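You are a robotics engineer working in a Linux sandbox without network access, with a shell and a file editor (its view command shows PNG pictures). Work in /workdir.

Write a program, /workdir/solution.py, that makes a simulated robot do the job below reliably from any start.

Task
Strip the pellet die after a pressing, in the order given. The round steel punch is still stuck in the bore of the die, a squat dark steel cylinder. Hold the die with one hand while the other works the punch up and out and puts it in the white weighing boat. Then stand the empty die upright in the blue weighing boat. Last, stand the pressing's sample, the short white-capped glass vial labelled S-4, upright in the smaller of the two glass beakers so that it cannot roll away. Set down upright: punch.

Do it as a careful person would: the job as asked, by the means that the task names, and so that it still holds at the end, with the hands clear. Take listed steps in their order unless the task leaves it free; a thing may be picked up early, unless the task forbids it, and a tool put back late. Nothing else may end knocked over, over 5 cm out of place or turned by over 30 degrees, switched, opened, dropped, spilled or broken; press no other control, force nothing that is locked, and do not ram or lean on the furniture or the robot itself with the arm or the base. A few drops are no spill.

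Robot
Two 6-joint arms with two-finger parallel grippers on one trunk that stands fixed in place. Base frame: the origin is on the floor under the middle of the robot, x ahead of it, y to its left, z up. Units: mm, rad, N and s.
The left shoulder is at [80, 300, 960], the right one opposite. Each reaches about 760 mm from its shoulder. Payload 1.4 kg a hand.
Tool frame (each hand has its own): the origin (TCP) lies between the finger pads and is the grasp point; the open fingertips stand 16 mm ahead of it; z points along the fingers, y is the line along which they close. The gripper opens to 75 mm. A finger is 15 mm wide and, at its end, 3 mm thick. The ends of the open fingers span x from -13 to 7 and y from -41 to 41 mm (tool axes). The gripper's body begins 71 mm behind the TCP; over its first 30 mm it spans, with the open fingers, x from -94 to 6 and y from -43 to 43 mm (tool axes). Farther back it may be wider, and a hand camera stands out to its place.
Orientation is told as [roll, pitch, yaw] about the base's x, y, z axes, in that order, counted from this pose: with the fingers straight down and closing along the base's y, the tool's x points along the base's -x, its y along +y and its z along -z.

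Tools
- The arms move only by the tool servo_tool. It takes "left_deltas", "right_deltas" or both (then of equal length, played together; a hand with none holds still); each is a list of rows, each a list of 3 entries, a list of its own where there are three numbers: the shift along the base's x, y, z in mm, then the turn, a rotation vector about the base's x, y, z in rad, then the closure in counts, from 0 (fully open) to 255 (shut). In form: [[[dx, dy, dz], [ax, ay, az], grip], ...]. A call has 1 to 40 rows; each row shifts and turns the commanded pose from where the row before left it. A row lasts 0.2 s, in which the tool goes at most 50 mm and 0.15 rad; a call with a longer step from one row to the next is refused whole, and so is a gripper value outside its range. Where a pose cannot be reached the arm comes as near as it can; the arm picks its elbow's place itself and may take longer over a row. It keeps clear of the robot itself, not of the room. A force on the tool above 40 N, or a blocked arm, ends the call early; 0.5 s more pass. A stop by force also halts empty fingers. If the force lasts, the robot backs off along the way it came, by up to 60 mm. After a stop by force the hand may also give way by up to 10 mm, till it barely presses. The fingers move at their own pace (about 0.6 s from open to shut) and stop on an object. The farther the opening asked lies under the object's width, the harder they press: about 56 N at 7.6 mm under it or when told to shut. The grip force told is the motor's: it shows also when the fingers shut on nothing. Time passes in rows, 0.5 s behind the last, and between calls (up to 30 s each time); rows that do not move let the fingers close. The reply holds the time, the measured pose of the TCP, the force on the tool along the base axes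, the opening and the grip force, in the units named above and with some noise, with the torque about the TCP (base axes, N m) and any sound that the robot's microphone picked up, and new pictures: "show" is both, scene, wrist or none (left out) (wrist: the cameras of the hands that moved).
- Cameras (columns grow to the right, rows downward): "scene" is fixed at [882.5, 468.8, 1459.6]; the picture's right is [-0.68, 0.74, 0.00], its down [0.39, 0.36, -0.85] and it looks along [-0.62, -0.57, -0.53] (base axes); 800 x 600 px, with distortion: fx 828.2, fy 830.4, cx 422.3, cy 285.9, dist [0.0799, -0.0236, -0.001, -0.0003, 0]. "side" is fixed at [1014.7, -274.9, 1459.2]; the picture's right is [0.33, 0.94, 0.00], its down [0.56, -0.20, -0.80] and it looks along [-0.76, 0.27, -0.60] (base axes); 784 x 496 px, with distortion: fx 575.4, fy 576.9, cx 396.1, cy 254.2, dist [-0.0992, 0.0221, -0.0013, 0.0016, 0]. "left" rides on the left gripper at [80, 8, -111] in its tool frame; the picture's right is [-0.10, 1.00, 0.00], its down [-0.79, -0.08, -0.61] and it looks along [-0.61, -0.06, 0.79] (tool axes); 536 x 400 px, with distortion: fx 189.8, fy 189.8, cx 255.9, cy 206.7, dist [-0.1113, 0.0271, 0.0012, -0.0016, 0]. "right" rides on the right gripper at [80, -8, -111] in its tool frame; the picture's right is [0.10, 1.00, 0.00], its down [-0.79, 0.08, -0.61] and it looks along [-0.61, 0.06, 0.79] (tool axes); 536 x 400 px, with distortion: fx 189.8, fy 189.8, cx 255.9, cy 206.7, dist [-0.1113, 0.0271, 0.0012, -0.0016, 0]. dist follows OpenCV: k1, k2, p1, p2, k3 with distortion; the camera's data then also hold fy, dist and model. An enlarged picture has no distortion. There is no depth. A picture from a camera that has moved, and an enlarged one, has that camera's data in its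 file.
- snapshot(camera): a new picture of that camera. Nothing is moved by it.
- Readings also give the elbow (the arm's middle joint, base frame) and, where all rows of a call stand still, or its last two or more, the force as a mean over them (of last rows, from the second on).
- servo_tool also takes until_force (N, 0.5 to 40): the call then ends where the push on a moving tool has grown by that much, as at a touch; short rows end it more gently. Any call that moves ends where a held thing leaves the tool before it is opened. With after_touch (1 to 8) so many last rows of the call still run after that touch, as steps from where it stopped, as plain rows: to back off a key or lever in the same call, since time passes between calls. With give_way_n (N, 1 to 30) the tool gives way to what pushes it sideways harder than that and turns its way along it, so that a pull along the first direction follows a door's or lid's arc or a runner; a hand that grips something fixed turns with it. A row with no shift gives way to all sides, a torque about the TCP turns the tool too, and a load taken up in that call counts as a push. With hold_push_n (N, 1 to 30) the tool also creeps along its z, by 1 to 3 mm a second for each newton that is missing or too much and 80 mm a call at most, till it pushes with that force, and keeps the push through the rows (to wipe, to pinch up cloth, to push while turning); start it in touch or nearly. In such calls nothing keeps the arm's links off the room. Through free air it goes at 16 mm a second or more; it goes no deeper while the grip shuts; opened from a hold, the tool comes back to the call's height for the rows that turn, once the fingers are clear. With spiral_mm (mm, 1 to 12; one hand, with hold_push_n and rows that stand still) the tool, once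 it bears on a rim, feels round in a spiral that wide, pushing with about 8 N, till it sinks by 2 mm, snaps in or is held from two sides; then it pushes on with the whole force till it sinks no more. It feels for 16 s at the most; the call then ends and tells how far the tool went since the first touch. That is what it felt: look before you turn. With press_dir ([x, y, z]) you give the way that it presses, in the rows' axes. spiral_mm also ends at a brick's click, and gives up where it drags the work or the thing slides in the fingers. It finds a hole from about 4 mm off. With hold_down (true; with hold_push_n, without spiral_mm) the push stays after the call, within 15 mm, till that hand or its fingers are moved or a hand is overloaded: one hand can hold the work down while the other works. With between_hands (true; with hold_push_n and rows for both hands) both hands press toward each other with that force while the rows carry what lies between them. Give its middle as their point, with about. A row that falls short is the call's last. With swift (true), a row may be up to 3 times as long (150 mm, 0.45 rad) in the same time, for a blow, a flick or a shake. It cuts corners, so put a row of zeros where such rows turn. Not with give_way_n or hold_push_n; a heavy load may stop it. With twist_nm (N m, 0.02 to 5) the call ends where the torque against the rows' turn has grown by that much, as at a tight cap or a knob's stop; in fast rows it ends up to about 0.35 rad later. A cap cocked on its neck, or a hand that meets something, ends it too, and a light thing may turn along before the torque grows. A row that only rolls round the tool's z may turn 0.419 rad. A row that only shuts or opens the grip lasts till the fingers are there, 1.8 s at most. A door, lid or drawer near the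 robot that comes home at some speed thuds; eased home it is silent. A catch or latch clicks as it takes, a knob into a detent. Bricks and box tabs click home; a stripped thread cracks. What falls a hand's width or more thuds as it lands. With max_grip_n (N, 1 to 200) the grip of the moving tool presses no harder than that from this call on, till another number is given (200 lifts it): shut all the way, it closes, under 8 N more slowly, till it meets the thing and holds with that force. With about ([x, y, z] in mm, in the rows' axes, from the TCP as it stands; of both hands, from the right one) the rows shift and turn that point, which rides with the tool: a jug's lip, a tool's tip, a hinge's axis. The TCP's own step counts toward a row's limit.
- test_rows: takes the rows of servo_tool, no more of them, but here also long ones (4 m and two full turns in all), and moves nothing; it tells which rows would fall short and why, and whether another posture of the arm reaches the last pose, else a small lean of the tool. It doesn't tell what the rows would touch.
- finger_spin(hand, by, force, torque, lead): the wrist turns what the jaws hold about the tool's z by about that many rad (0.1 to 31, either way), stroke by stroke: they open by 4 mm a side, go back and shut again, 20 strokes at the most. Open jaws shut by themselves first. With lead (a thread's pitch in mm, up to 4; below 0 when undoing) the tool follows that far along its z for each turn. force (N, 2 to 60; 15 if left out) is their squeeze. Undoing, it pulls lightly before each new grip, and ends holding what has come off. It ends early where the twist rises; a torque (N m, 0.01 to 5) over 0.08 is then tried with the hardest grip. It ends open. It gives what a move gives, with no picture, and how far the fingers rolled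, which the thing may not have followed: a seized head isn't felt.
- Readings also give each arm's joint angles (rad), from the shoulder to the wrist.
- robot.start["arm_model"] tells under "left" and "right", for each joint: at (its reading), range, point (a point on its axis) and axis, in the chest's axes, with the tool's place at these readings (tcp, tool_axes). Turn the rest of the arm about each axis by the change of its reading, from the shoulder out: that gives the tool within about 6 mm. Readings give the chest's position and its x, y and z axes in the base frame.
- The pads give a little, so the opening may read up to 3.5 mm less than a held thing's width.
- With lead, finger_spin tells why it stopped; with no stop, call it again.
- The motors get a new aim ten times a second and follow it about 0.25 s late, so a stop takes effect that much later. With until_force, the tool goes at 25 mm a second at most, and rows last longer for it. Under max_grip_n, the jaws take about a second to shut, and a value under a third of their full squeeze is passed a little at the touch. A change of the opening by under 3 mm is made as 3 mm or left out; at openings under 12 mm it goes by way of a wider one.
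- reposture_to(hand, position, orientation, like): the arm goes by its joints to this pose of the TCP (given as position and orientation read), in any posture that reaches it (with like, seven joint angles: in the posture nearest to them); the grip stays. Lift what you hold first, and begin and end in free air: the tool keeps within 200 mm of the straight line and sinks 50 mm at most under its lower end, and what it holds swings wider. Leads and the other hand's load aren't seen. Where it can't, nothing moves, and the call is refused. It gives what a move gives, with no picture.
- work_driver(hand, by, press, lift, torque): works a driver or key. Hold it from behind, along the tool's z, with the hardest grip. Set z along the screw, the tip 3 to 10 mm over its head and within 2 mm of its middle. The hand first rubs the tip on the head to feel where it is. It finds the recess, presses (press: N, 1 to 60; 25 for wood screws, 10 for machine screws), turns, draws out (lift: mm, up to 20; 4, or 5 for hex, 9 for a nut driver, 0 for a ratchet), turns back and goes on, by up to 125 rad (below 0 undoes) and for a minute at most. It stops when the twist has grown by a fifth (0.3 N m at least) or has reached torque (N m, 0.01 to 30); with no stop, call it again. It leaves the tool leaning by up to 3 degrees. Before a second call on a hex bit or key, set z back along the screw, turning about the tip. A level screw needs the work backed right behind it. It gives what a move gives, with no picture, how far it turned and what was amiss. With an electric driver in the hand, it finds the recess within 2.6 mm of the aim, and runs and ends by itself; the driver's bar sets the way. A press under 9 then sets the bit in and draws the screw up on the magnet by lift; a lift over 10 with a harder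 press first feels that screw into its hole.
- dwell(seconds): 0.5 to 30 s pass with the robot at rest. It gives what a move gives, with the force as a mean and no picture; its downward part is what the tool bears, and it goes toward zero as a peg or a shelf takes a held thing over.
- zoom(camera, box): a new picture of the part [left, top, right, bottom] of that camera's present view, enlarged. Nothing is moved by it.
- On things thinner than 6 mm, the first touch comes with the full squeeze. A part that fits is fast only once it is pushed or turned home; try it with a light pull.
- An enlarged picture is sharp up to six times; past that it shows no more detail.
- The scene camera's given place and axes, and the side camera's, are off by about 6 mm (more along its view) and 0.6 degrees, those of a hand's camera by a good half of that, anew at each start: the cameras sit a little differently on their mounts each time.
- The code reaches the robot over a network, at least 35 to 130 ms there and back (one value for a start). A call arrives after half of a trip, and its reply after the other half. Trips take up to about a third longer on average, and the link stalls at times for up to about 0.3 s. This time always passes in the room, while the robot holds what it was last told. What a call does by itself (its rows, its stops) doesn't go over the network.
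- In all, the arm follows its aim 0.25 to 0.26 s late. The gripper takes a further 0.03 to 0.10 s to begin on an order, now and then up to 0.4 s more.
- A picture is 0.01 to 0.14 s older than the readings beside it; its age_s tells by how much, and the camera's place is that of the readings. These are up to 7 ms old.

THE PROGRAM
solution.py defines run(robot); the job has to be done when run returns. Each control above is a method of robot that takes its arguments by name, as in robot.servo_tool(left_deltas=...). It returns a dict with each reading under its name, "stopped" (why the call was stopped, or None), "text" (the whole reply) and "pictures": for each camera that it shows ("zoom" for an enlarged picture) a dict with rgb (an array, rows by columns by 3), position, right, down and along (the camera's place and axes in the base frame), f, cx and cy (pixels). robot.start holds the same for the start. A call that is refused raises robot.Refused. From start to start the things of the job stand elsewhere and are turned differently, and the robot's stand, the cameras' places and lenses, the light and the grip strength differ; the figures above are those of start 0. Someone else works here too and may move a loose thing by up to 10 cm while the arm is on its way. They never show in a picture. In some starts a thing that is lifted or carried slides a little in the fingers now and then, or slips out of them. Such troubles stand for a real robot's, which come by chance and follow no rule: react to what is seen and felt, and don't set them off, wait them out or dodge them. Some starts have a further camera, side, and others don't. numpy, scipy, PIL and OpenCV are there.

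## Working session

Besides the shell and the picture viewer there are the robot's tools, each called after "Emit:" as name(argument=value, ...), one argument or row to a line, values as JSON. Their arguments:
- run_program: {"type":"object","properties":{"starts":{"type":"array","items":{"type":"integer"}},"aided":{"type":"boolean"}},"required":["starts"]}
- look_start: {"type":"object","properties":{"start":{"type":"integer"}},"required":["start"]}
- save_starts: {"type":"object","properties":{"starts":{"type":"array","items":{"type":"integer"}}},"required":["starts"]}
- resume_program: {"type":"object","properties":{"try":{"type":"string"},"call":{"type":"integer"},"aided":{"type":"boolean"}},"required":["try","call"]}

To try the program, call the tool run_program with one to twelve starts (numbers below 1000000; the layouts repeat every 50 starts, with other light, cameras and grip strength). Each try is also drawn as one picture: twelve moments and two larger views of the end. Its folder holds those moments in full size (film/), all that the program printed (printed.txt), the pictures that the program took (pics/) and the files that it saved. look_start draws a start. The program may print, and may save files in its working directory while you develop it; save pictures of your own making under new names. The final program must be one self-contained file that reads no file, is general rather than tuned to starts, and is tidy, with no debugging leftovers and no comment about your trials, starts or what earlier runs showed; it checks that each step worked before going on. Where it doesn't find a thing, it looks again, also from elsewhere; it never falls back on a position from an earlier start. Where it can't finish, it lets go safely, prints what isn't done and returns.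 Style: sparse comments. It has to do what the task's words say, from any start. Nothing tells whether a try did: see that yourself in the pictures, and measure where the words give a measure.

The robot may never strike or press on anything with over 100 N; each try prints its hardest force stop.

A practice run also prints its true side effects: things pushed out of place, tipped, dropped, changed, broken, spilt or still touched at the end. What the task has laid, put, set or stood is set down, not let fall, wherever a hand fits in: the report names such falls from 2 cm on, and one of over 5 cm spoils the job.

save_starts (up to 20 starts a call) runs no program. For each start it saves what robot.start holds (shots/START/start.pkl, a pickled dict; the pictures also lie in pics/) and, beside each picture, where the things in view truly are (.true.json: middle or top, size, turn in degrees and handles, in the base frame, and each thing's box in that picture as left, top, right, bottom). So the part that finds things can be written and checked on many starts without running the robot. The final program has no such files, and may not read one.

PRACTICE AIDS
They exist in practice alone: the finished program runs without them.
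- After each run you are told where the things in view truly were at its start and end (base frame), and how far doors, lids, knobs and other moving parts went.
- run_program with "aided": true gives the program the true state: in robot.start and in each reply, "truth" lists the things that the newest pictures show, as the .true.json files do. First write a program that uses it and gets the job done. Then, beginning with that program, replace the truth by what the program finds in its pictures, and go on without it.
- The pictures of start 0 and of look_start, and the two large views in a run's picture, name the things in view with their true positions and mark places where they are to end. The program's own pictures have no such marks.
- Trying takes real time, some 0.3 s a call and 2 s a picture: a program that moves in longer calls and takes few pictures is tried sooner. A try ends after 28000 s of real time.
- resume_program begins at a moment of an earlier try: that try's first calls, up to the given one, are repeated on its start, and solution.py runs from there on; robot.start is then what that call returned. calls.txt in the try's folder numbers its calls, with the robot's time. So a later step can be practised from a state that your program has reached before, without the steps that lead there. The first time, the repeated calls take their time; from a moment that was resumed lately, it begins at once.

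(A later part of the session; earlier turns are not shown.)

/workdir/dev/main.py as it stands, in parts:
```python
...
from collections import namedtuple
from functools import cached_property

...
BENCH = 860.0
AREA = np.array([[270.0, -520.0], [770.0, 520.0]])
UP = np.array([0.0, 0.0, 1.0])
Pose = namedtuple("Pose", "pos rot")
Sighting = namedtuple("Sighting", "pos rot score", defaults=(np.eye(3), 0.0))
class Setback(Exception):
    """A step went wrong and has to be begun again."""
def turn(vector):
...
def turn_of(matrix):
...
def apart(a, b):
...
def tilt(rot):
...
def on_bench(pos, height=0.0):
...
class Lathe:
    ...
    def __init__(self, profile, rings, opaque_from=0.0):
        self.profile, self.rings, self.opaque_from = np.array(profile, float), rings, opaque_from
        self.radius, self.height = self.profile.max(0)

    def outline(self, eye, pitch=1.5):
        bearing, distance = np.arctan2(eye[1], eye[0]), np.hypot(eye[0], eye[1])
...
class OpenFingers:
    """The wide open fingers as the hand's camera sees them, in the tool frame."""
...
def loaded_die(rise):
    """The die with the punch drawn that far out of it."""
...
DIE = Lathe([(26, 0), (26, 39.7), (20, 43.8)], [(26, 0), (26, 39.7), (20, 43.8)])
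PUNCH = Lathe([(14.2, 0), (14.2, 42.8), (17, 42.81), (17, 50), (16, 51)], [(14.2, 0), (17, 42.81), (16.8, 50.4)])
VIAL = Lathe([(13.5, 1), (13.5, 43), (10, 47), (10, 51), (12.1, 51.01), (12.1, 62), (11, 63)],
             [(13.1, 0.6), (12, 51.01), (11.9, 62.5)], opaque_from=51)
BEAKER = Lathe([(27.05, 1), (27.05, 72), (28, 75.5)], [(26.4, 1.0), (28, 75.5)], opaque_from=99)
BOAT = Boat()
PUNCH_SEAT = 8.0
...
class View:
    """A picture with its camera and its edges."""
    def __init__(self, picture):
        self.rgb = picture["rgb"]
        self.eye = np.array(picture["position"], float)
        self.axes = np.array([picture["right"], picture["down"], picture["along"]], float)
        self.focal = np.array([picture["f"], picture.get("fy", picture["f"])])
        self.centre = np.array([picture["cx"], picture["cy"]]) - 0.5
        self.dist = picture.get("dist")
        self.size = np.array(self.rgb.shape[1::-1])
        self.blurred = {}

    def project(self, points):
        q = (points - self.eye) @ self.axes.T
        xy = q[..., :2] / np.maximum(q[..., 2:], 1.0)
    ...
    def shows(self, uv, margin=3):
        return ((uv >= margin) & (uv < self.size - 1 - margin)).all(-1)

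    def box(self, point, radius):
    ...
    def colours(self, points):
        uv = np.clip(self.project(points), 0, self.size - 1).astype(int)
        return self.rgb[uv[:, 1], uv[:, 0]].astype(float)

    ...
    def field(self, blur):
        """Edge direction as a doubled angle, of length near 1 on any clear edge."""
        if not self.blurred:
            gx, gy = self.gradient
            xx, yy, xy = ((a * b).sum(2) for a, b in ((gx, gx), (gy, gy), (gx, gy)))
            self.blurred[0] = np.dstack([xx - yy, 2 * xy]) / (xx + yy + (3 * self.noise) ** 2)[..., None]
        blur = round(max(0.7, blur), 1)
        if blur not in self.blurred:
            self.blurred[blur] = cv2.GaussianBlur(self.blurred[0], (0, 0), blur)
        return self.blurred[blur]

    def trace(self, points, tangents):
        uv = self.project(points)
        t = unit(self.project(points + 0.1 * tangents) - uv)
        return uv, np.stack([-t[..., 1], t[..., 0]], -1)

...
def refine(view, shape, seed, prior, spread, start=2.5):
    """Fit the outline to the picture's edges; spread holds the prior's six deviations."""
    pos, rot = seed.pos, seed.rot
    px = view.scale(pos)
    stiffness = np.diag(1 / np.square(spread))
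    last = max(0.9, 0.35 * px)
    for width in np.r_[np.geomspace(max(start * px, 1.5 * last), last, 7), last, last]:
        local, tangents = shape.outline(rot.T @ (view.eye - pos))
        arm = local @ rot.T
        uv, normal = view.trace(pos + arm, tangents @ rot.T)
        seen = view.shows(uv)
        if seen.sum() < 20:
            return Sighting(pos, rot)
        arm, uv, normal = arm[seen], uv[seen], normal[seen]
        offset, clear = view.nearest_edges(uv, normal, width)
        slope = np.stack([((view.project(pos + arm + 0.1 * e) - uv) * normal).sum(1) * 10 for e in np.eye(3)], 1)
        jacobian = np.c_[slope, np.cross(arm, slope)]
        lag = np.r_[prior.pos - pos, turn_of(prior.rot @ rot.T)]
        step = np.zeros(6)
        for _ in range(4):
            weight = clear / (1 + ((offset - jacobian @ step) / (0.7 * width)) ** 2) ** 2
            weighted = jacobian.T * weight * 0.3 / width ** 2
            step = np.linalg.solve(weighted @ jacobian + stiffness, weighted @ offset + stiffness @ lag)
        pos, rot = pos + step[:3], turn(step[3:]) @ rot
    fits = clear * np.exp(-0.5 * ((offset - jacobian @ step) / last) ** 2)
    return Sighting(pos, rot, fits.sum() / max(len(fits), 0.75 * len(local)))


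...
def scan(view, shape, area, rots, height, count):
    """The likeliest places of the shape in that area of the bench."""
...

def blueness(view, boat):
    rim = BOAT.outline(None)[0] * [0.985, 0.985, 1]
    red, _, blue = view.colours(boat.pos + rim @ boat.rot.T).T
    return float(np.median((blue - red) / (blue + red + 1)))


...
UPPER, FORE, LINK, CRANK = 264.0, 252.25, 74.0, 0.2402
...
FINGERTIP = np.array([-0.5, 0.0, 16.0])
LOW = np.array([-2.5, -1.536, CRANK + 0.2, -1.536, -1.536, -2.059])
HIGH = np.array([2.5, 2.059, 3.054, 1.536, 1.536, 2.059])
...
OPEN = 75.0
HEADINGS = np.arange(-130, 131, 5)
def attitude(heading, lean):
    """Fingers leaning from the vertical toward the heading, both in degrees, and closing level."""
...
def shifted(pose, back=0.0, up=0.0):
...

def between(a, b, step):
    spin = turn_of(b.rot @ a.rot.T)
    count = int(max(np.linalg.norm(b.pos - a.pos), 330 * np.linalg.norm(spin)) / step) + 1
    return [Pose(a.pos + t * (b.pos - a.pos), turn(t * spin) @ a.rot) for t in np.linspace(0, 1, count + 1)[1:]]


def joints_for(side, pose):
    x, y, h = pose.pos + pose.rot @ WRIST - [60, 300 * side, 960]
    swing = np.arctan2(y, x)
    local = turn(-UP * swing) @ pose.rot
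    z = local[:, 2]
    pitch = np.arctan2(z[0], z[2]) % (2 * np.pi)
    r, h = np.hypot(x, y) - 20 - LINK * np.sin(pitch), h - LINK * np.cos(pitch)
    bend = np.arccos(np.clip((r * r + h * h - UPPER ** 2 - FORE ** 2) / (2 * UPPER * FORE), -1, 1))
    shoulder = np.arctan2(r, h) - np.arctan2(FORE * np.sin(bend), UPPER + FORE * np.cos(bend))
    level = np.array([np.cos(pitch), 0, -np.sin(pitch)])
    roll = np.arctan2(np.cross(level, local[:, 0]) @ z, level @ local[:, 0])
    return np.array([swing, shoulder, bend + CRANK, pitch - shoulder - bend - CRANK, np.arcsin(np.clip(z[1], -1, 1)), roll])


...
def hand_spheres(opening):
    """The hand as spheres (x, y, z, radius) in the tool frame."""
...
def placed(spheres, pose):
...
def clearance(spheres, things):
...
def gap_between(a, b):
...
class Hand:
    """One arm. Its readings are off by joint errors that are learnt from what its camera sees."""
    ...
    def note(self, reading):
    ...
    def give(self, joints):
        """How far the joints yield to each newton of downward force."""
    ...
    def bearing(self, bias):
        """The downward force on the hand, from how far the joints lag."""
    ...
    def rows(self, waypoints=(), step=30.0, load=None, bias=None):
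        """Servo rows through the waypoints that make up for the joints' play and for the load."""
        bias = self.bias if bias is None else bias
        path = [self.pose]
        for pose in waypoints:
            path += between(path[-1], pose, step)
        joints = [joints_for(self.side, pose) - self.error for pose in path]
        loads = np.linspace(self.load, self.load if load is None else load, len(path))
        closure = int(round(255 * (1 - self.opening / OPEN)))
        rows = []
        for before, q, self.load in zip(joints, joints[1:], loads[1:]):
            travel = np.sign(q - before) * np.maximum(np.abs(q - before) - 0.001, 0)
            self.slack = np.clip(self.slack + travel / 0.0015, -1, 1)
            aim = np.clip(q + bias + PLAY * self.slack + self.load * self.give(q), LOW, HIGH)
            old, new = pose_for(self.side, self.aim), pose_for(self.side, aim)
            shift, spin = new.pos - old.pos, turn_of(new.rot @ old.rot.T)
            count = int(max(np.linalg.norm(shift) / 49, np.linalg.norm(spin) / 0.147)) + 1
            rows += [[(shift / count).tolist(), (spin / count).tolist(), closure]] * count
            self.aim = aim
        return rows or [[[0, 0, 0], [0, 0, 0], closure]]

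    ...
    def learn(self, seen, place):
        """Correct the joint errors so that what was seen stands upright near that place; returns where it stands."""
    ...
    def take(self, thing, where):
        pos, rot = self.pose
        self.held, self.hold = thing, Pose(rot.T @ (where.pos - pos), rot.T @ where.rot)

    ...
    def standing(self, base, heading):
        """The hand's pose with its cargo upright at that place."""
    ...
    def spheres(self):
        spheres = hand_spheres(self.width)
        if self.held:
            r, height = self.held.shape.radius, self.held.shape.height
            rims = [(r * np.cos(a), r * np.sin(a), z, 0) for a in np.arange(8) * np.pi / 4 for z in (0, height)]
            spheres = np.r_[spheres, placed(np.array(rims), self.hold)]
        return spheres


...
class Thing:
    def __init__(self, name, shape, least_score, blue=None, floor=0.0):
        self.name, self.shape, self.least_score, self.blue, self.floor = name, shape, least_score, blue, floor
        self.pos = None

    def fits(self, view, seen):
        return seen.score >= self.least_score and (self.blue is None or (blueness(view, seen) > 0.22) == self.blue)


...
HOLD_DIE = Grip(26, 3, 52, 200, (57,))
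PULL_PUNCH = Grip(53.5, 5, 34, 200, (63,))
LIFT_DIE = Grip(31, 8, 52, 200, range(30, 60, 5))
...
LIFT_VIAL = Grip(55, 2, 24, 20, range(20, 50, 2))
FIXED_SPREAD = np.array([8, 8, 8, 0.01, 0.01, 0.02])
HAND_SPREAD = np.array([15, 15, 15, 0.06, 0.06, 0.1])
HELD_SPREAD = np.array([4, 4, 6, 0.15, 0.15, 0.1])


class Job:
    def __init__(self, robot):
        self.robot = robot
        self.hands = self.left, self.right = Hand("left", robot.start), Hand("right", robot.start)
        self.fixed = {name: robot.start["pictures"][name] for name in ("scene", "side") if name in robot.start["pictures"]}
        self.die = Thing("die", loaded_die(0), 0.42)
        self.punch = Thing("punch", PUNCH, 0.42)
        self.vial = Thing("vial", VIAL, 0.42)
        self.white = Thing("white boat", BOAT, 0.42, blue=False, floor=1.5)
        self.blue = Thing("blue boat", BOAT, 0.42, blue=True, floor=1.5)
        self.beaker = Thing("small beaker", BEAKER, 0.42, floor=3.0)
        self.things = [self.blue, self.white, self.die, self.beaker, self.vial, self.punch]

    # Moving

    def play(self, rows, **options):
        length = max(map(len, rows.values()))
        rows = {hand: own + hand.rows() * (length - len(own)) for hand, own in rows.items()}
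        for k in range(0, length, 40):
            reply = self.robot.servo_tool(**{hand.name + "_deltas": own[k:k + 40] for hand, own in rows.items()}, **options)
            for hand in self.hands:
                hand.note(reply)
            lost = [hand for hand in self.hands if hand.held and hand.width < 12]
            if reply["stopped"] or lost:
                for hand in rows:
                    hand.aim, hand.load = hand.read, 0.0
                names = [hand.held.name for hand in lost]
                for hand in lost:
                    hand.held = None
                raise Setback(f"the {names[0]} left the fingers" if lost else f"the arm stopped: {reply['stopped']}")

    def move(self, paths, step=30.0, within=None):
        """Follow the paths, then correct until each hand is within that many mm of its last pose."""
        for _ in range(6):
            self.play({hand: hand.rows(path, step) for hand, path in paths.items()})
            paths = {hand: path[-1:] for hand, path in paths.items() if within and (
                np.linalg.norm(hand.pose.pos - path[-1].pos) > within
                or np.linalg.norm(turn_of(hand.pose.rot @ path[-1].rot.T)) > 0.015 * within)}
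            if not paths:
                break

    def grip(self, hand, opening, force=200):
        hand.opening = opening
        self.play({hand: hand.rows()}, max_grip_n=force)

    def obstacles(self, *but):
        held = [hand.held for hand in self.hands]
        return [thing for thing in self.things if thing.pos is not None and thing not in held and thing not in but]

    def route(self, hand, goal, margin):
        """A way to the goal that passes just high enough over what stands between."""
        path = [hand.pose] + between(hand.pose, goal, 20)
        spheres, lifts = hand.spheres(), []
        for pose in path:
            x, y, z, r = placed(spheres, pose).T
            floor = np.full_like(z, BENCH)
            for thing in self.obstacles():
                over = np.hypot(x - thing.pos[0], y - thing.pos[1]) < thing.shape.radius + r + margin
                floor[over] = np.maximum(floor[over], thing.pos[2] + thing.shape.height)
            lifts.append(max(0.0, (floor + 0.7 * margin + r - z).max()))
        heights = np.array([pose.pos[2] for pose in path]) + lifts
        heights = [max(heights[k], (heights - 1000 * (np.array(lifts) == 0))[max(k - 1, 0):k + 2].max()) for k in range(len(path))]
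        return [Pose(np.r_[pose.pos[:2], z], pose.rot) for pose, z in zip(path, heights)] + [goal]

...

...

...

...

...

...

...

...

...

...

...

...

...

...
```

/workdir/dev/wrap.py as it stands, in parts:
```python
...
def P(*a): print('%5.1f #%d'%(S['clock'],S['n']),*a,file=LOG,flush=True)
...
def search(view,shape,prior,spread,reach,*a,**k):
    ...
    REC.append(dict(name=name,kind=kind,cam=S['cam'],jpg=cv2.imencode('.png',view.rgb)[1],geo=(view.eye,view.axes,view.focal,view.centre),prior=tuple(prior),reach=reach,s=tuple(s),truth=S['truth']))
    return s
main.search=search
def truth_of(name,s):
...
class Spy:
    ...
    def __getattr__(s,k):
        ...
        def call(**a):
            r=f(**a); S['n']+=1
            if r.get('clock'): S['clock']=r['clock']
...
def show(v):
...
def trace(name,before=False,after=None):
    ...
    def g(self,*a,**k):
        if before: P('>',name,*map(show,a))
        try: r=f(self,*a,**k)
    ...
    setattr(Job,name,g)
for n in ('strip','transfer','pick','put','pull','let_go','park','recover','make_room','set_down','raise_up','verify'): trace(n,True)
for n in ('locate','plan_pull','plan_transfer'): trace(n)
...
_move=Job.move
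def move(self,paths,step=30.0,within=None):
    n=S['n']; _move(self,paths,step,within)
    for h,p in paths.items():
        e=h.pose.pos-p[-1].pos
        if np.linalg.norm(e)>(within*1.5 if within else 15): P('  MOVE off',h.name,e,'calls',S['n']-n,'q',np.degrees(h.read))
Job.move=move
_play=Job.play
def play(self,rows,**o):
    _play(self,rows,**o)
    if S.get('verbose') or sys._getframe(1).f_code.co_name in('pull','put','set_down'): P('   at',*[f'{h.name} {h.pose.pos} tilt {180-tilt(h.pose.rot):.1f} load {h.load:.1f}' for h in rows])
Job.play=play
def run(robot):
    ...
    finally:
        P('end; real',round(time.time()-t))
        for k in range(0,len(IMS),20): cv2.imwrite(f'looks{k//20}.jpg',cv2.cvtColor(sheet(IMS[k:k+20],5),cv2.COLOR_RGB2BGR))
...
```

```bash
cd /workdir/dev; python - <<'E'
import re
s=open('main.py').read()
def rep(a,b,n=1):
    global s
    assert s.count(a)>=1,a
    s=s.replace(a,b) if n==0 else s.replace(a,b,n)
rep("(2 * UPPER * FORE), -1, 1))","(2 * UPPER * FORE), -1, np.cos(LOW[2] - CRANK)))")
rep("LOW = np.array([-2.5, -1.536, CRANK + 0.2,","LOW = np.array([-2.5, -1.536, CRANK + 0.25,")
rep("self.load * self.give(q), LOW, HIGH)","self.load * self.give(q), LOW - 0.03, HIGH + 0.03)")
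rep("""        self.blurred = {}

""","""        self.blurred = {}
        self.hidden = np.zeros(self.rgb.shape[:2], np.uint8)

""")
rep("""        return ((uv >= margin) & (uv < self.size - 1 - margin)).all(-1)
""","""        column, row = np.moveaxis(np.clip(uv, 0, self.size - 1).astype(int), -1, 0)
        return ((uv >= margin) & (uv < self.size - 1 - margin)).all(-1) & (self.hidden[row, column] == 0)

    def hide(self, points):
        cv2.fillConvexPoly(self.hidden, cv2.convexHull(self.project(points).astype(np.int32)), 1)
""")
rep("""        uv = np.clip(self.project(points), 0, self.size - 1).astype(int)
        return self.rgb[uv[:, 1], uv[:, 0]].astype(float)""","""        uv = self.project(points)
        column, row = uv[self.shows(uv)].astype(int).T
        return self.rgb[row, column].astype(float)""")
rep("""            self.blurred[0] = np.dstack([xx - yy, 2 * xy]) / (xx + yy + (3 * self.noise) ** 2)[..., None]""",
"""            self.blurred[0] = np.dstack([xx - yy, 2 * xy]) * ((1 - self.hidden) / (xx + yy + (3 * self.noise) ** 2))[..., None]""")
rep("0.75 * len(local)","0.65 * len(local)")
rep("float(np.median((blue - red) / (blue + red + 1)))","float(np.percentile((blue - red) / (blue + red + 1), 65))")
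rep("""        spheres = hand_spheres(self.width)
        if self.held:
            r, height = self.held.shape.radius, self.held.shape.height
            rims = [(r * np.cos(a), r * np.sin(a), z, 0) for a in np.arange(8) * np.pi / 4 for z in (0, height)]
            spheres = np.r_[spheres, placed(np.array(rims), self.hold)]
        return spheres
""","""        spheres = hand_spheres(self.width)
        return np.r_[spheres, placed(self.held.shape.hull, self.hold)] if self.held else spheres
""")
rep("""        self.radius, self.height = self.profile.max(0)
""","""        self.radius, self.height = self.profile.max(0)
        self.hull = np.array([(r * np.cos(a), r * np.sin(a), z, 0) for r, z in profile for a in np.arange(16) * np.pi / 8])
""")
i=s.index("class Job:")
s=s[:i]+'''class Job:
    def __init__(self, robot):
        self.robot = robot
        self.hands = self.left, self.right = Hand("left", robot.start), Hand("right", robot.start)
        self.fixed = {name: robot.start["pictures"][name] for name in ("scene", "side") if name in robot.start["pictures"]}
        self.sag = dict.fromkeys(self.fixed, 0.0)
        self.die = Thing("die", loaded_die(0))
        self.punch = Thing("punch", PUNCH)
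        self.vial = Thing("vial", VIAL)
        self.white = Thing("white boat", BOAT, blue=False, floor=3.0)
        self.blue = Thing("blue boat", BOAT, blue=True, floor=7.0)
        self.beaker = Thing("small beaker", BEAKER, floor=3.0)
        self.things = [self.blue, self.white, self.die, self.beaker, self.vial, self.punch]
        self.footings = []

    # Moving

    def play(self, rows, **options):
        length = max(map(len, rows.values()))
        rows = {hand: own + hand.rows() * (length - len(own)) for hand, own in rows.items()}
        for k in range(0, length, 40):
            reply = self.robot.servo_tool(**{hand.name + "_deltas": own[k:k + 40] for hand, own in rows.items()}, **options)
            trouble = reply["stopped"] and f"the arm stopped: {reply['stopped']}"
            for hand in self.hands:
                hand.note(reply)
                if hand.held and hand.width < 12:
                    trouble = f"the {hand.held.name} left the fingers"
                    hand.held.pos, hand.held = on_bench(hand.cargo.pos), None
            if trouble:
                for hand in rows:
                    hand.aim, hand.load = hand.read, 0.0
                raise Setback(trouble)

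    def move(self, paths, step=30.0, within=None):
        """Follow the paths, then correct until each hand is within that many mm of its last pose."""
        for _ in range(6):
            self.play({hand: hand.rows(path, step) for hand, path in paths.items()})
            paths = {hand: path[-1:] for hand, path in paths.items() if within and distance(hand.pose, path[-1], 70) > within}
            if not paths:
                return
        for hand, path in paths.items():
            if distance(hand.pose, path[-1], 70) > 4 + 2 * within:
                raise Setback(f"the {hand.name} hand doesn't get to its place")

    def grip(self, hand, opening, force=200):
        hand.opening = opening
        self.play({hand: hand.rows()}, max_grip_n=force)

    def obstacles(self, *but):
        held = [hand.held for hand in self.hands]
        return [thing for thing in self.things if thing.pos is not None and thing not in held and thing not in but]

    def route(self, hand, goal, margin):
        """A way to the goal that passes just high enough over what stands between."""
        path = [hand.pose] + between(hand.pose, goal, 25)
        spheres, needs = hand.spheres(), []
        for pose in path:
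            x, y, z, r = placed(spheres, pose).T
            floor = np.full_like(z, BENCH)
            for thing in self.obstacles():
                over = np.hypot(x - thing.pos[0], y - thing.pos[1]) < thing.shape.radius + r + margin
                floor[over] = np.maximum(floor[over], thing.pos[2] + thing.shape.height)
            needs.append(pose.pos[2] + (floor + 0.7 * margin + r - z).max())
        way = [Pose(np.r_[pos[:2], max(pos[2], *needs[max(k - 1, 0):k + 2])], rot) for k, (pos, rot) in enumerate(path)]
        return way + [goal]

    def park(self, *hands):
        self.move({hand: self.route(hand, hand.home, 35) for hand in hands}, 45)

    # Looking

    def placed_view(self, camera, picture=None):
        if isinstance(camera, Hand):
            return camera.view(picture)
        view = View(picture or self.fixed[camera])
        view.eye[2] += self.sag[camera]
        return view

    def picture(self, camera, point=None, radius=None):
        name = camera.name if isinstance(camera, Hand) else camera
        if point is None:
            return self.placed_view(camera, self.robot.snapshot(camera=name)["pictures"][name])
        box = self.placed_view(camera).box(point, radius)
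        return self.placed_view(camera, self.robot.zoom(camera=name, box=box)["pictures"]["zoom"])

    def calibrate(self, hand):
        """Find where the hand's camera sits by its view of the open fingers."""
        for lean in (40, 25, 55, 15):
            self.move({hand: [Pose(hand.home.pos, attitude(0, lean))]})
            view = self.picture(hand, hand.pose.pos, 50)
            seen = search(view, OpenFingers(), hand.pose, [5, 5, 5, 0.003, 0.003, 0.003], 10, np.arange(-15, 16, 3))
            if seen.score > 0.68:
                hand.mount = hand.pose.rot.T @ (hand.pose.pos - seen.pos)
                return
        raise Setback(f"the {hand.name} camera doesn't show the fingers")

    def inspect(self, camera, thing, guess, reach):
        """A close look for the thing near a guess; None if it isn't there."""
        middle = guess.pos + guess.rot[:, 2] * thing.shape.height / 2
        whole = self.placed_view(camera)
        if not whole.shows(whole.project(middle)):
            return None
        view = self.picture(camera, middle, 45 + reach)
        if isinstance(camera, Hand):
            if camera.held:
                view.hide(placed(camera.held.shape.hull, camera.cargo)[:, :3])
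            seen = search(view, thing.shape, guess, HAND_SPREAD, reach, np.linspace(-0.6, 0.6, 5) * reach)
        else:
            seen = search(view, thing.shape, guess, FIXED_SPREAD, reach)
        if not thing.fits(view, seen):
            return None
        if camera in self.fixed and seen.score > 0.72:
            self.sag[camera] += 0.6 * (guess.pos[2] - seen.pos[2])
        return seen

    def hunt(self, camera, thing, area):
        view, best = self.picture(camera), None
        for guess in scan(view, thing.shape, area, [turn(UP * yaw) for yaw in thing.shape.yaws[::2]], 0, 4):
            if thing.blue is not None and (blueness(view, guess) > 0.15) != thing.blue:
                continue
            best = better(best, self.inspect(camera, thing, guess, 12))
            if best and best.score > SURE:
                break
        return best

    def locate(self, thing, cameras=None):
        """Find the thing on the bench: where it was last seen, then round there, then anywhere."""
        cameras = cameras or [*self.fixed, *self.hands]
        looks = [partial(self.hunt, camera, thing, AREA) for camera in cameras]
        if thing.pos is not None:
            looks[:0] = [partial(self.hunt, camera, thing, thing.pos[:2] + [[-140], [140]]) for camera in cameras]
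            for camera in self.fixed:
                seen = self.inspect(camera, thing, Sighting(thing.pos), 20)
                if seen:
                    thing.pos = np.r_[seen.pos[:2], thing.pos[2]]
                    return True
        best = None
        for count, look in enumerate(looks, 1):
            best = better(best, look())
            if best and (best.score > SURE or count % len(cameras) == 0):
                thing.pos = on_bench(best.pos)
                self.footings.append(best.pos[:2])
                return True
        return False

    def survey(self, *things):
        for thing in things:
            if not self.locate(thing):
                raise Setback(f"the {thing.name} isn't to be seen")

    def sight(self, hand, thing, place, reach):
        """Where this hand's camera puts the standing thing; None if it isn't near that place."""
        seen = self.inspect(hand, thing, Sighting(place), reach)
        if seen is None or tilt(seen.rot) > 10:
            return None
        return np.r_[hand.learn(seen, place)[:2], place[2]]

    def check_hold(self, hand):
        """Measure anew how the cargo sits in the fingers."""
        cargo, hold, shape = hand.cargo, hand.hold, hand.held.shape
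        view = self.picture(hand, cargo.pos + cargo.rot[:, 2] * shape.height / 2, 48)
        view.eye, view.axes = hand.eye + hand.mount, hand.eye_axes
        seen = refine(view, shape, hold, hold, HELD_SPREAD / [8, 1, 8, 1, 12, 1], 1.5)
        swings = [turn([0, a, 0]) @ hold.rot for a in np.arange(-0.3, 0.31, 0.1)]
        slid = search(view, shape, hold, HELD_SPREAD, 15, (-8, 0, 8), swings)
        if slid.score > seen.score + 0.07:
            seen = slid
        if seen.score > 0.35:
            hand.hold = Pose(seen.pos, seen.rot)

    # Choosing poses

    def rating(self, hand, poses, opening, obstacles):
        """At most 1; above 0 where all the poses are in reach and the first is clear of the obstacles."""
        ease = min(hand.ease(pose) for pose in poses)
        if ease <= 0:
            return ease - 2
        gap = clearance(placed(hand_spheres(opening), poses[0]), obstacles)
        wrist = joints_for(hand.side, poses[0])[4:]
        return min(ease, gap / 25) - 0.03 * np.abs(wrist).sum()

    def stations(self, grasp):
        """The poses from which the hand looks on its way to the grasp, and the grasp."""
        top = grasp.pos[2] - BENCH
        lean = np.clip((155 - tilt(grasp.rot)) / 30, 0.4, 1)
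        return [shifted(grasp, 60 * lean, 120 - top), shifted(grasp, 25 * lean, max(30, 80 - top)), shifted(grasp, 4, 10), grasp]

    def pick_rating(self, hand, thing, grip, heading, lean):
        poses = self.stations(grip.pose(thing.pos, heading, lean))[::-1]
        return self.rating(hand, poses, grip.opening, [other for other in self.obstacles() if apart(other.pos, thing.pos) > 25])

    def place_rating(self, hand, vessel, thing, pose):
        poses = [pose, shifted(pose, 0, vessel.shape.height + 10)]
        return self.rating(hand, poses, 2 * thing.shape.radius + 8, self.obstacles(vessel, thing))

    def plan_transfer(self, thing, vessel, grip):
        options = []
        for hand in self.hands:
            for lean in grip.leans:
                pick, heading = max((self.pick_rating(hand, thing, grip, h, lean), h) for h in HEADINGS[::2])
                place = max(self.place_rating(hand, vessel, thing, grip.pose(vessel.pos, h, lean)) for h in HEADINGS[::2])
                rating = min(pick, place, 0.75) + 0.02 * (pick + place) - 0.012 * (lean - grip.leans[0])
                options.append((rating, hand.name, heading, lean))
        rating, name, heading, lean = max(options)
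        if rating < -1.5:
            raise Setback(f"no hand reaches both the {thing.name} and the {vessel.name}")
        return getattr(self, name), heading, lean

    def plan_pull(self, base):
        """How well the two hands fit round the die at that place, and their headings."""
        choices = []
        for hand, grip, rise in ((self.right, HOLD_DIE, 0), (self.left, PULL_PUNCH, 50)):
            options = []
            for heading in HEADINGS[HEADINGS * hand.side <= 0]:
                grasp = grip.pose(base, heading, grip.leans[0])
                poses = [shifted(grasp, 10), grasp, shifted(grasp, 0, rise), self.stations(grasp)[0]]
                rating = self.rating(hand, poses, grip.opening, self.obstacles(self.die))
                if rating > 0:
                    opening = grip.opening if hand is self.right else grip.width
                    options.append((rating, heading, placed(hand_spheres(opening), grasp)))
            choices.append(options)
        pairs = [(min(a, b, gap_between(s, t) / 10) + 0.002 * (h - k - 180), h, k)
                 for a, h, s in choices[0] for b, k, t in choices[1] if 130 <= h - k <= 180]
        return max(pairs, default=(-1, 0, 0))

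    def free_spots(self, thing, near):
        """Clear places, nearest first, within the part of the bench that things were seen to stand on."""
        known = cv2.convexHull(np.array(self.footings, np.float32))
        spots = [on_bench(near[:2] + [x, y]) for x in range(-200, 201, 20) for y in range(-200, 201, 20)]
        spots = [spot for spot in spots if cv2.pointPolygonTest(known, tuple(spot[:2]), True) > -5 and all(
            apart(spot, other.pos) > thing.shape.radius + other.shape.radius + 30 for other in self.obstacles(thing))]
        return sorted(spots, key=lambda spot: apart(spot, near))

    # Handling

    def approach(self, hand, thing, grip, heading, lean, place, stages):
        """Go through those stations, looking at each; returns the thing's place as this hand sees it."""
        for stage in stages:
            station = self.stations(grip.pose(place, heading, lean))[stage]
            if stage == 0:
                hand.opening = grip.opening
                self.move({hand: self.route(hand, station, 35)}, 45, within=6)
            else:
                self.move({hand: [station]}, (0, 20, 12, 6)[stage], within=(0, 3, 2.5, 1.3)[stage])
            if stage < 3:
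                seen = self.sight(hand, thing, place, (36, 15, 9)[stage])
                if seen is None or apart(seen, place) > (35, 12, 8)[stage]:
                    raise Setback(f"the {thing.name} isn't where it was")
                place = seen
        return place

    def close_on(self, hand, thing, grip, where):
        self.grip(hand, 0, grip.force)
        if abs(hand.width - grip.width + 1) > 4:
            raise Setback(f"the fingers missed the {thing.name}")
        hand.take(thing, where)

    def weigh(self, hand, bias):
        hand.load = float(np.clip(hand.bearing(bias), 0, 9))

    def pick(self, hand, thing, grip, heading, lean):
        place = self.approach(hand, thing, grip, heading, lean, thing.pos, range(4))
        bias, grasp = hand.bias, hand.pose
        self.close_on(hand, thing, grip, Sighting(place))
        self.move({hand: [shifted(grasp, 0, 14)]}, 7, within=3)
        self.weigh(hand, bias)
        self.check_hold(hand)

    def set_down(self, hand, landing, gap):
        """Lower the cargo until it bears on what is under it, and let go."""
        self.move({hand: [shifted(landing, 0, 5)]}, 8, within=1.3)
        self.play({hand: hand.rows([shifted(landing, 0, -1)], 1.5, load=-0.6)})
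        if hand.pose.pos[2] - landing.pos[2] > 6:
            raise Setback(f"the {hand.held.name} doesn't go all the way down")
        hand.held.pos = (hand.pose.pos + hand.pose.rot @ hand.hold.pos) * [1, 1, 0] + (landing.pos + landing.rot @ hand.hold.pos) * UP
        self.let_go(hand, gap)

    def let_go(self, hand, gap):
        hand.held, here = None, hand.pose
        self.grip(hand, min(hand.width + gap + 1, OPEN))
        hand.load = 0.0
        self.move({hand: [shifted(here, 0, 50)]}, 12)

    def put(self, hand, vessel):
        """Stand the cargo in the vessel."""
        thing, rim = hand.held, vessel.shape.height

        def over(place, height):
            pose = hand.standing(on_bench(place, height), heading)
            if vessel is self.beaker:
                pose = shifted(pose, -np.clip(0.42 * (161 - tilt(pose.rot)) - LIFT_VIAL.past, 0, 9))
            return pose

        for _ in range(4):
            rating, heading = max((self.place_rating(hand, vessel, thing, hand.standing(vessel.pos, h)), h) for h in HEADINGS)
            if rating < -1.5:
                raise Setback(f"the {vessel.name} is out of this hand's reach")
            self.move({hand: self.route(hand, shifted(over(vessel.pos, rim + 16), 20), 20)}, 25, within=4)
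            place = self.sight(hand, vessel, vessel.pos, 30)
            if place is not None:
                break
            self.survey(vessel)
        else:
            raise Setback(f"the {vessel.name} isn't where it was")
        for height in (rim + 8, 22) if rim > 40 else (rim + 6,):
            self.check_hold(hand)
            self.move({hand: [over(place, height)]}, 12, within=2)
            place = self.sight(hand, vessel, place, 9)
            if place is None:
                raise Setback(f"the {vessel.name} isn't where it was")
        vessel.pos = place
        self.check_hold(hand)
        self.set_down(hand, over(place, vessel.floor), 4 if vessel is self.beaker else 12)

    def put_aside(self, hand, spots):
        """Stand the cargo on the first of those spots that the hand gets to."""
        thing = hand.held
        for spot in spots:
            rating, heading = max((self.rating(hand, [hand.standing(spot + UP * z, h) for z in (0, 30)], hand.width + 12,
                                               self.obstacles()), h) for h in HEADINGS[::2])
            if rating > 0.4:
                self.move({hand: self.route(hand, hand.standing(spot + 15 * UP, heading), 20)}, 25, within=3)
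                self.check_hold(hand)
                self.set_down(hand, hand.standing(spot, heading), 12)
                return
        raise Setback(f"there is no free place for the {thing.name}")

    def pull(self, bias):
        """Draw the punch straight up while the other hand presses the die to the bench."""
        puller, holder = self.left, self.right
        start, steady, steady_bias, force = puller.pose, holder.pose, holder.bias, 3.0
        for _ in range(40):
            rise = puller.pose.pos[2] - start.pos[2]
            if rise > 42:
                return
            puller.load = force = min(force, 30.0)
            self.play({puller: puller.rows([shifted(start, 0, rise + 6)], 3, bias=bias),
                       holder: holder.rows([steady], load=-max(force, 4.0), bias=steady_bias)})
            force = puller.bearing(bias)
        raise Setback("the punch won't come out")

    # The steps of the job

    def make_room(self, rating):
        """Move the die to where both hands get at it, if there is a better place."""
        die, spots = self.die, []
        for spot in self.free_spots(die, die.pos)[:60]:
            spots.append((self.plan_pull(spot)[0] - apart(spot, die.pos) / 2000, spot))
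            if spots[-1][0] > 0.8:
                break
        better_rating, spot = max(spots, key=lambda s: s[0], default=(-1, None))
        if better_rating > rating + 0.15:
            target = Thing("free place", BOAT)
            target.pos = spot
            hand, heading, lean = self.plan_transfer(die, target, LIFT_DIE)
            self.pick(hand, die, LIFT_DIE, heading, lean)
            self.put_aside(hand, [spot])
            self.park(hand)
            self.survey(die)

    def strip(self):
        puller, holder, die = self.left, self.right, self.die
        self.survey(self.blue, self.white, die, self.beaker, self.vial)
        rating, hold_heading, pull_heading = self.plan_pull(die.pos)
        if rating < 0.5:
            self.make_room(rating)
            rating, hold_heading, pull_heading = self.plan_pull(die.pos)
        if rating < 0:
            raise Setback("the hands don't fit round the die")
        hold = holder, die, HOLD_DIE, hold_heading, HOLD_DIE.leans[0]
        pull = puller, die, PULL_PUNCH, pull_heading, PULL_PUNCH.leans[0]
        held_at = self.approach(*hold, die.pos, (0, 1))
        pulled_at = self.approach(*pull, die.pos, range(4))
        bias = puller.bias
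        self.close_on(puller, self.punch, PULL_PUNCH, Sighting(pulled_at + UP * PUNCH_SEAT))
        self.move({holder: [shifted(HOLD_DIE.pose(held_at, *hold[3:]), 20, 10)]}, 15)
        die.pos = self.approach(*hold, held_at, (2, 3))
        self.close_on(holder, die, HOLD_DIE, Sighting(die.pos))
        start = puller.pose
        self.pull(bias)
        die.shape = DIE
        self.move({puller: [shifted(start, 0, 52)]}, 10, within=3)
        self.weigh(puller, bias)
        self.move({puller: [shifted(start, 45, 52)]}, 15)
        self.check_hold(puller)
        self.put(puller, self.white)
        self.play({holder: holder.rows([holder.pose], load=0.0)})
        self.let_go(holder, 22)
        self.park(*self.hands)

    def transfer(self, thing, vessel, grip):
        self.survey(thing, vessel)
        hand, heading, lean = self.plan_transfer(thing, vessel, grip)
        self.pick(hand, thing, grip, heading, lean)
        self.put(hand, vessel)
        self.park(hand)

    def recover(self):
        """Set down what is held, let go and draw back."""
        for hand in self.hands:
            if hand.held and hand.cargo.pos[2] > BENCH + 10 and self.die.shape is DIE:
                self.put_aside(hand, self.free_spots(hand.held, hand.cargo.pos))
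        for hand in self.hands:
            hand.load = 0.0
            if hand.opening == 0:
                self.let_go(hand, 12 if hand.held else 40)
            self.move({hand: [shifted(hand.pose, 15, 20)]}, 15)
        self.park(*self.hands)

    def work(self):
        self.move({hand: [shifted(hand.pose, 0, 100), hand.home] for hand in self.hands}, 45)
        for hand in self.hands:
            self.calibrate(hand)
        for step in (self.strip, partial(self.transfer, self.die, self.blue, LIFT_DIE),
                     partial(self.transfer, self.vial, self.beaker, LIFT_VIAL)):
            for _ in range(3):
                try:
                    step()
                    break
                except Setback as setback:
                    print("Trying again:", setback)
                    self.recover()


def run(robot):
    try:
        Job(robot).work()
    except Setback as setback:
        print("Not done:", setback)
'''
rep("from functools import cached_property","from functools import cached_property, partial")
rep('''    def __init__(self, name, shape, least_score, blue=None, floor=0.0):
        self.name, self.shape, self.least_score, self.blue, self.floor = name, shape, least_score, blue, floor''','''    def __init__(self, name, shape, blue=None, floor=0.0):
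        self.name, self.shape, self.blue, self.floor = name, shape, blue, floor''')
rep("seen.score >= self.least_score and (self.blue is None or (blueness(view, seen) > 0.22) == self.blue)","seen.score >= LIKELY and (self.blue is None or (blueness(view, seen) > 0.15) == self.blue)")
rep("HELD_SPREAD = np.array([4, 4, 6, 0.15, 0.15, 0.1])","HELD_SPREAD = np.array([8, 0.7, 8, 0.01, 0.12, 0.01])\nLIKELY, SURE = 0.45, 0.64")
rep('''def between(a, b, step):
    spin = turn_of(b.rot @ a.rot.T)
    count = int(max(np.linalg.norm(b.pos - a.pos), 330 * np.linalg.norm(spin)) / step) + 1
''','''def distance(a, b, lever):
    return max(np.linalg.norm(b.pos - a.pos), lever * np.linalg.norm(turn_of(b.rot @ a.rot.T)))


def between(a, b, step):
    spin, count = turn_of(b.rot @ a.rot.T), int(distance(a, b, 250) / step) + 1
''')
rep('''def blueness(''','''def better(a, b):
    return max(filter(None, (a, b)), key=lambda s: s.score, default=None)


def blueness(''')
rep("Pose(rot.T @ (where.pos - pos), rot.T @ where.rot)","Pose(rot.T @ (where.pos - pos) * [1, 0, 1], rot.T @ where.rot)")
open('main.py','w').write(s)

w=open('wrap.py').read()
w=w.replace('''    n=S['n']; _move(self,paths,step,within)
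    for h,p in paths.items():
        e=h.pose.pos-p[-1].pos
        if np.linalg.norm(e)>(within*1.5 if within else 15): P('  MOVE off',h.name,e,'calls',S['n']-n,'q',np.degrees(h.read))''','''    n=S['n']; S['hist']=[]
    try: _move(self,paths,step,within)
    finally:
      for h,p in paths.items():
        e=h.pose.pos-p[-1].pos
        if np.linalg.norm(e)>(within*1.5 if within else 15):
            P('  MOVE off',h.name,e,'calls',S['n']-n,'q',np.degrees(h.read))
            qt=joints_for(h.side,p[-1])-h.error
            for x in S['hist'][-6:]: P('      dq',(x[h][0]-qt)*1000,'lag',(x[h][1]-x[h][0])*1000,x[h][2])''')
w=w.replace('''    _play(self,rows,**o)
''','''    _play(self,rows,**o); S.setdefault('hist',[]).append({h:(h.read,h.aim,S['r'][h.name+'_force']) for h in self.hands})
''')
w=w.replace("r=f(**a); S['n']+=1","t=time.time(); r=f(**a); S['n']+=1; S[k]=S.get(k,0)+time.time()-t; S['r']=r")
w=w.replace("P('end; real',round(time.time()-t))","P('end; real',round(time.time()-t),{k:round(S.get(k,0)) for k in ('servo_tool','zoom','snapshot')})")
w=w.replace("for n in ('strip',","for n in ('put_aside','strip',")
w=w.replace("    return s\nmain.search","    S['best']=s\n    return s\nmain.search")
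w=w.replace("if before: P('>',name,*map(show,a))","if before: P('>',name,*[show(x) for x in a if not isinstance(x,(np.ndarray,list))])")
open('wrap.py','w').write(w)
E
python -c "import main"; cat > ../lg <<'E'
#!/bin/bash
# compact log view
cd /workdir/runs; for d in "$@"; do echo "== $d"; grep -vE ' at (left|right)|locate .* = True|> park|grip |calibrate|OpenFingers|look\[|held\[|> let_go|> set_down|weigh' $d/log.txt | cut -c1-170; done
E
chmod +x ../lg
```

```text
(no output)
```

Emit:
run_program(
  starts=[2,17,38],
  aided=true,
)

```text
start 2: the program ran to its end; ended at 141 s after 310 calls; force stops 0; side effects: vial in3 tipped; picture: runs/011_start2/film.png
truly, at the start (base frame, mm): pellet die middle [500.0, 0.0, 880.0], turned -90.0 degrees; die punch middle [500.0, 0.0, 893.0], turned -90.0 degrees; weighing boat middle [507.0, 112.0, 870.0], turned -10.0 degrees; weighing boat middle [522.0, -110.0, 870.0], turned 64.0 degrees; vial middle [460.0, -200.0, 890.0], turned -90.0 degrees; small beaker middle [611.0, -249.0, 898.0], turned -161.0 degrees; vial cap middle [460.0, -200.0, 917.0], turned -90.0 degrees; stirring rod middle [680.0, -350.0, 863.0], turned -88.0 degrees; teaspoon middle [690.0, 230.0, 867.0], turned -86.0 degrees; tall vial middle [700.0, 450.0, 908.0], turned -90.0 degrees; vial cap middle [700.0, 450.0, 953.0], turned -90.0 degrees; pellet press power button middle [780.0, -405.0, 955.0], slid to -0.0 (shut 0.0, open 2.0); balance tare button middle [802.0, 200.0, 917.0], slid to -0.0 (shut 0.0, open 2.0); pellet press release button middle [807.0, -405.0, 976.0], slid to -0.0 (shut 0.0, open 2.0); top bench unit drawer middle [650.0, -600.0, 688.0], slid to 0.0 (shut 0.0, open 475.0); tall vial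 middle [700.0, 627.0, 911.0], turned -80.0 degrees
truly, at the end (base frame, mm): pellet die middle [520.0, -111.0, 887.0], turned -94.0 degrees; die punch middle [520.0, -111.0, 901.0], turned -94.0 degrees; weighing boat middle [507.0, 112.0, 870.0], turned -10.0 degrees; weighing boat middle [520.0, -111.0, 870.0], turned 64.0 degrees; vial middle [470.0, -235.0, 874.0], turned -28.0 degrees; small beaker middle [611.0, -249.0, 898.0], turned -161.0 degrees; vial cap middle [482.0, -211.0, 873.0], turned -28.0 degrees; stirring rod middle [680.0, -350.0, 863.0], turned -88.0 degrees; vial cap middle [700.0, 450.0, 953.0], turned -90.0 degrees; tall vial middle [700.0, 450.0, 908.0], turned -90.0 degrees; teaspoon middle [690.0, 230.0, 867.0], turned -86.0 degrees; pellet press power button middle [780.0, -405.0, 955.0], slid to -0.0 (shut 0.0, open 2.0)
truly, parts that move: pellet press power button slides from 0 (shut) to 2 (open) mm: -0 at the start, -0 to -0 on the way, -0 at the end; balance tare button slides from 0 (shut) to 2 (open) mm: -0 at the start, -0 to -0 on the way, -0 at the end; pellet press release button slides from 0 (shut) to 2 (open) mm: -0 at the start, -0 to -0 on the way, -0 at the end; top bench unit drawer slides from 0 (shut) to 475 (open) mm: 0 at the start, 0 to 0 on the way, 0 at the end; pellet press guard door turns from 0 (shut) to 115 (open) degrees: 0 at the start, 0 to 0 on the way, 0 at the end
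Trying again: the right hand doesn't get to its place
Trying again: the vial isn't to be seen
Trying again: the vial isn't to be seen
Trying again: the vial isn't to be seen
Trying again: the vial isn't to be seen
Trying again: the vial isn't to be seen

start 17: the program ran to its end; ended at 264 s after 248 calls; force stops 0; side effects: beaker small was pushed out of place; vial in3/cap is still touched; beaker small is still touched; vial in3 does not stay where it was left; beaker small does not stay where it was left; picture: runs/011_start17/film.png
truly, at the start (base frame, mm): pellet die middle [450.0, 0.0, 880.0], turned -90.0 degrees; die punch middle [450.0, 0.0, 893.0], turned -90.0 degrees; weighing boat middle [501.0, 237.0, 870.0], turned 34.0 degrees; weighing boat middle [586.0, 84.0, 870.0], turned -55.0 degrees; vial middle [410.0, -200.0, 890.0], turned -90.0 degrees; small beaker middle [454.0, -128.0, 898.0], turned 162.0 degrees; vial cap middle [410.0, -200.0, 917.0], turned -90.0 degrees; stirring rod middle [630.0, -350.0, 863.0], turned -88.0 degrees; teaspoon middle [640.0, 230.0, 867.0], turned -86.0 degrees; tall vial middle [650.0, 450.0, 908.0], turned -90.0 degrees; vial cap middle [650.0, 450.0, 953.0], turned -90.0 degrees; pellet press power button middle [730.0, -405.0, 955.0], slid to -0.0 (shut 0.0, open 2.0); balance tare button middle [752.0, 200.0, 917.0], slid to -0.0 (shut 0.0, open 2.0); pellet press release button middle [757.0, -405.0, 976.0], slid to -0.0 (shut 0.0, open 2.0); tall vial middle [650.0, 627.0, 911.0], turned -80.0 degrees; vortex mixer middle [717.0, -570.0, 897.0], turned -90.0 degrees
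truly, at the end (base frame, mm): pellet die middle [515.0, 47.0, 880.0], turned -70.0 degrees; die punch middle [496.0, 238.0, 889.0], turned -2.0 degrees; weighing boat middle [502.0, 237.0, 870.0], turned 34.0 degrees; weighing boat middle [594.0, 86.0, 870.0], turned -66.0 degrees; vial middle [347.0, -325.0, 1021.0], turned -127.0 degrees; small beaker middle [354.0, -324.0, 1028.0], turned 134.0 degrees; vial cap middle [334.0, -324.0, 1045.0], turned -127.0 degrees; stirring rod middle [630.0, -350.0, 863.0], turned -88.0 degrees; vial cap middle [650.0, 450.0, 953.0], turned -90.0 degrees; tall vial middle [650.0, 450.0, 908.0], turned -90.0 degrees; teaspoon middle [640.0, 230.0, 867.0], turned -86.0 degrees
truly, parts that move: pellet press power button slides from 0 (shut) to 2 (open) mm: -0 at the start, -0 to -0 on the way, -0 at the end; balance tare button slides from 0 (shut) to 2 (open) mm: -0 at the start, -0 to -0 on the way, -0 at the end; pellet press release button slides from 0 (shut) to 2 (open) mm: -0 at the start, -0 to -0 on the way, -0 at the end; balance right door slides from 0 (shut) to 150 (open) mm: 0 at the start, 0 to 0 on the way, 0 at the end; pellet press guard door turns from 0 (shut) to 115 (open) degrees: 0 at the start, 0 to 0 on the way, 0 at the end
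Trying again: the die left the fingers
Trying again: the blue boat isn't where it was
Trying again: the die left the fingers
Trying again: the small beaker is out of this hand's reach

start 38: the program ran to its end; ended at 198 s after 189 calls; force stops 0; side effects: none; picture: runs/011_start38/film.png
truly, at the start (base frame, mm): pellet die middle [500.0, 50.0, 880.0], turned -90.0 degrees; die punch middle [500.0, 50.0, 893.0], turned -90.0 degrees; weighing boat middle [481.0, 218.0, 870.0], turned -53.0 degrees; weighing boat middle [644.0, -20.0, 870.0], turned 157.0 degrees; vial middle [460.0, -150.0, 890.0], turned -90.0 degrees; small beaker middle [518.0, -65.0, 898.0], turned -24.0 degrees; vial cap middle [460.0, -150.0, 917.0], turned -90.0 degrees; stirring rod middle [680.0, -300.0, 863.0], turned -88.0 degrees; teaspoon middle [690.0, 280.0, 867.0], turned -86.0 degrees; tall vial middle [700.0, 500.0, 908.0], turned -90.0 degrees; vial cap middle [700.0, 500.0, 953.0], turned -90.0 degrees; pellet press power button middle [780.0, -355.0, 955.0], slid to -0.0 (shut 0.0, open 2.0); top bench unit drawer middle [650.0, -550.0, 688.0], slid to 0.0 (shut 0.0, open 475.0); balance tare button middle [802.0, 250.0, 917.0], slid to -0.0 (shut 0.0, open 2.0); pellet press release button middle [807.0, -355.0, 976.0], slid to -0.0 (shut 0.0, open 2.0); vortex mixer middle [767.0, -520.0, 897.0], turned -90.0 degrees
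truly, at the end (base frame, mm): pellet die middle [644.0, -17.0, 887.0], turned -75.0 degrees; die punch middle [476.0, 219.0, 889.0], turned -26.0 degrees; weighing boat middle [483.0, 218.0, 870.0], turned -52.0 degrees; weighing boat middle [644.0, -17.0, 870.0], turned 158.0 degrees; vial middle [521.0, -67.0, 893.0], turned -83.0 degrees; small beaker middle [515.0, -68.0, 898.0], turned -22.0 degrees; vial cap middle [521.0, -67.0, 920.0], turned -83.0 degrees; stirring rod middle [680.0, -300.0, 863.0], turned -88.0 degrees; teaspoon middle [690.0, 280.0, 867.0], turned -86.0 degrees; vial cap middle [700.0, 500.0, 953.0], turned -90.0 degrees; tall vial middle [700.0, 500.0, 908.0], turned -90.0 degrees
truly, parts that move: pellet press power button slides from 0 (shut) to 2 (open) mm: -0 at the start, -0 to -0 on the way, -0 at the end; top bench unit drawer slides from 0 (shut) to 475 (open) mm: 0 at the start, 0 to 0 on the way, 0 at the end; balance tare button slides from 0 (shut) to 2 (open) mm: -0 at the start, -0 to -0 on the way, -0 at the end; pellet press release button slides from 0 (shut) to 2 (open) mm: -0 at the start, -0 to -0 on the way, -0 at the end; pellet press guard door turns from 0 (shut) to 115 (open) degrees: 0 at the start, 0 to 0 on the way, 0 at the end; pellet press start button slides from 0 (shut) to 2 (open) mm: -0 at the start, -0 to -0 on the way, -0 at the end
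```

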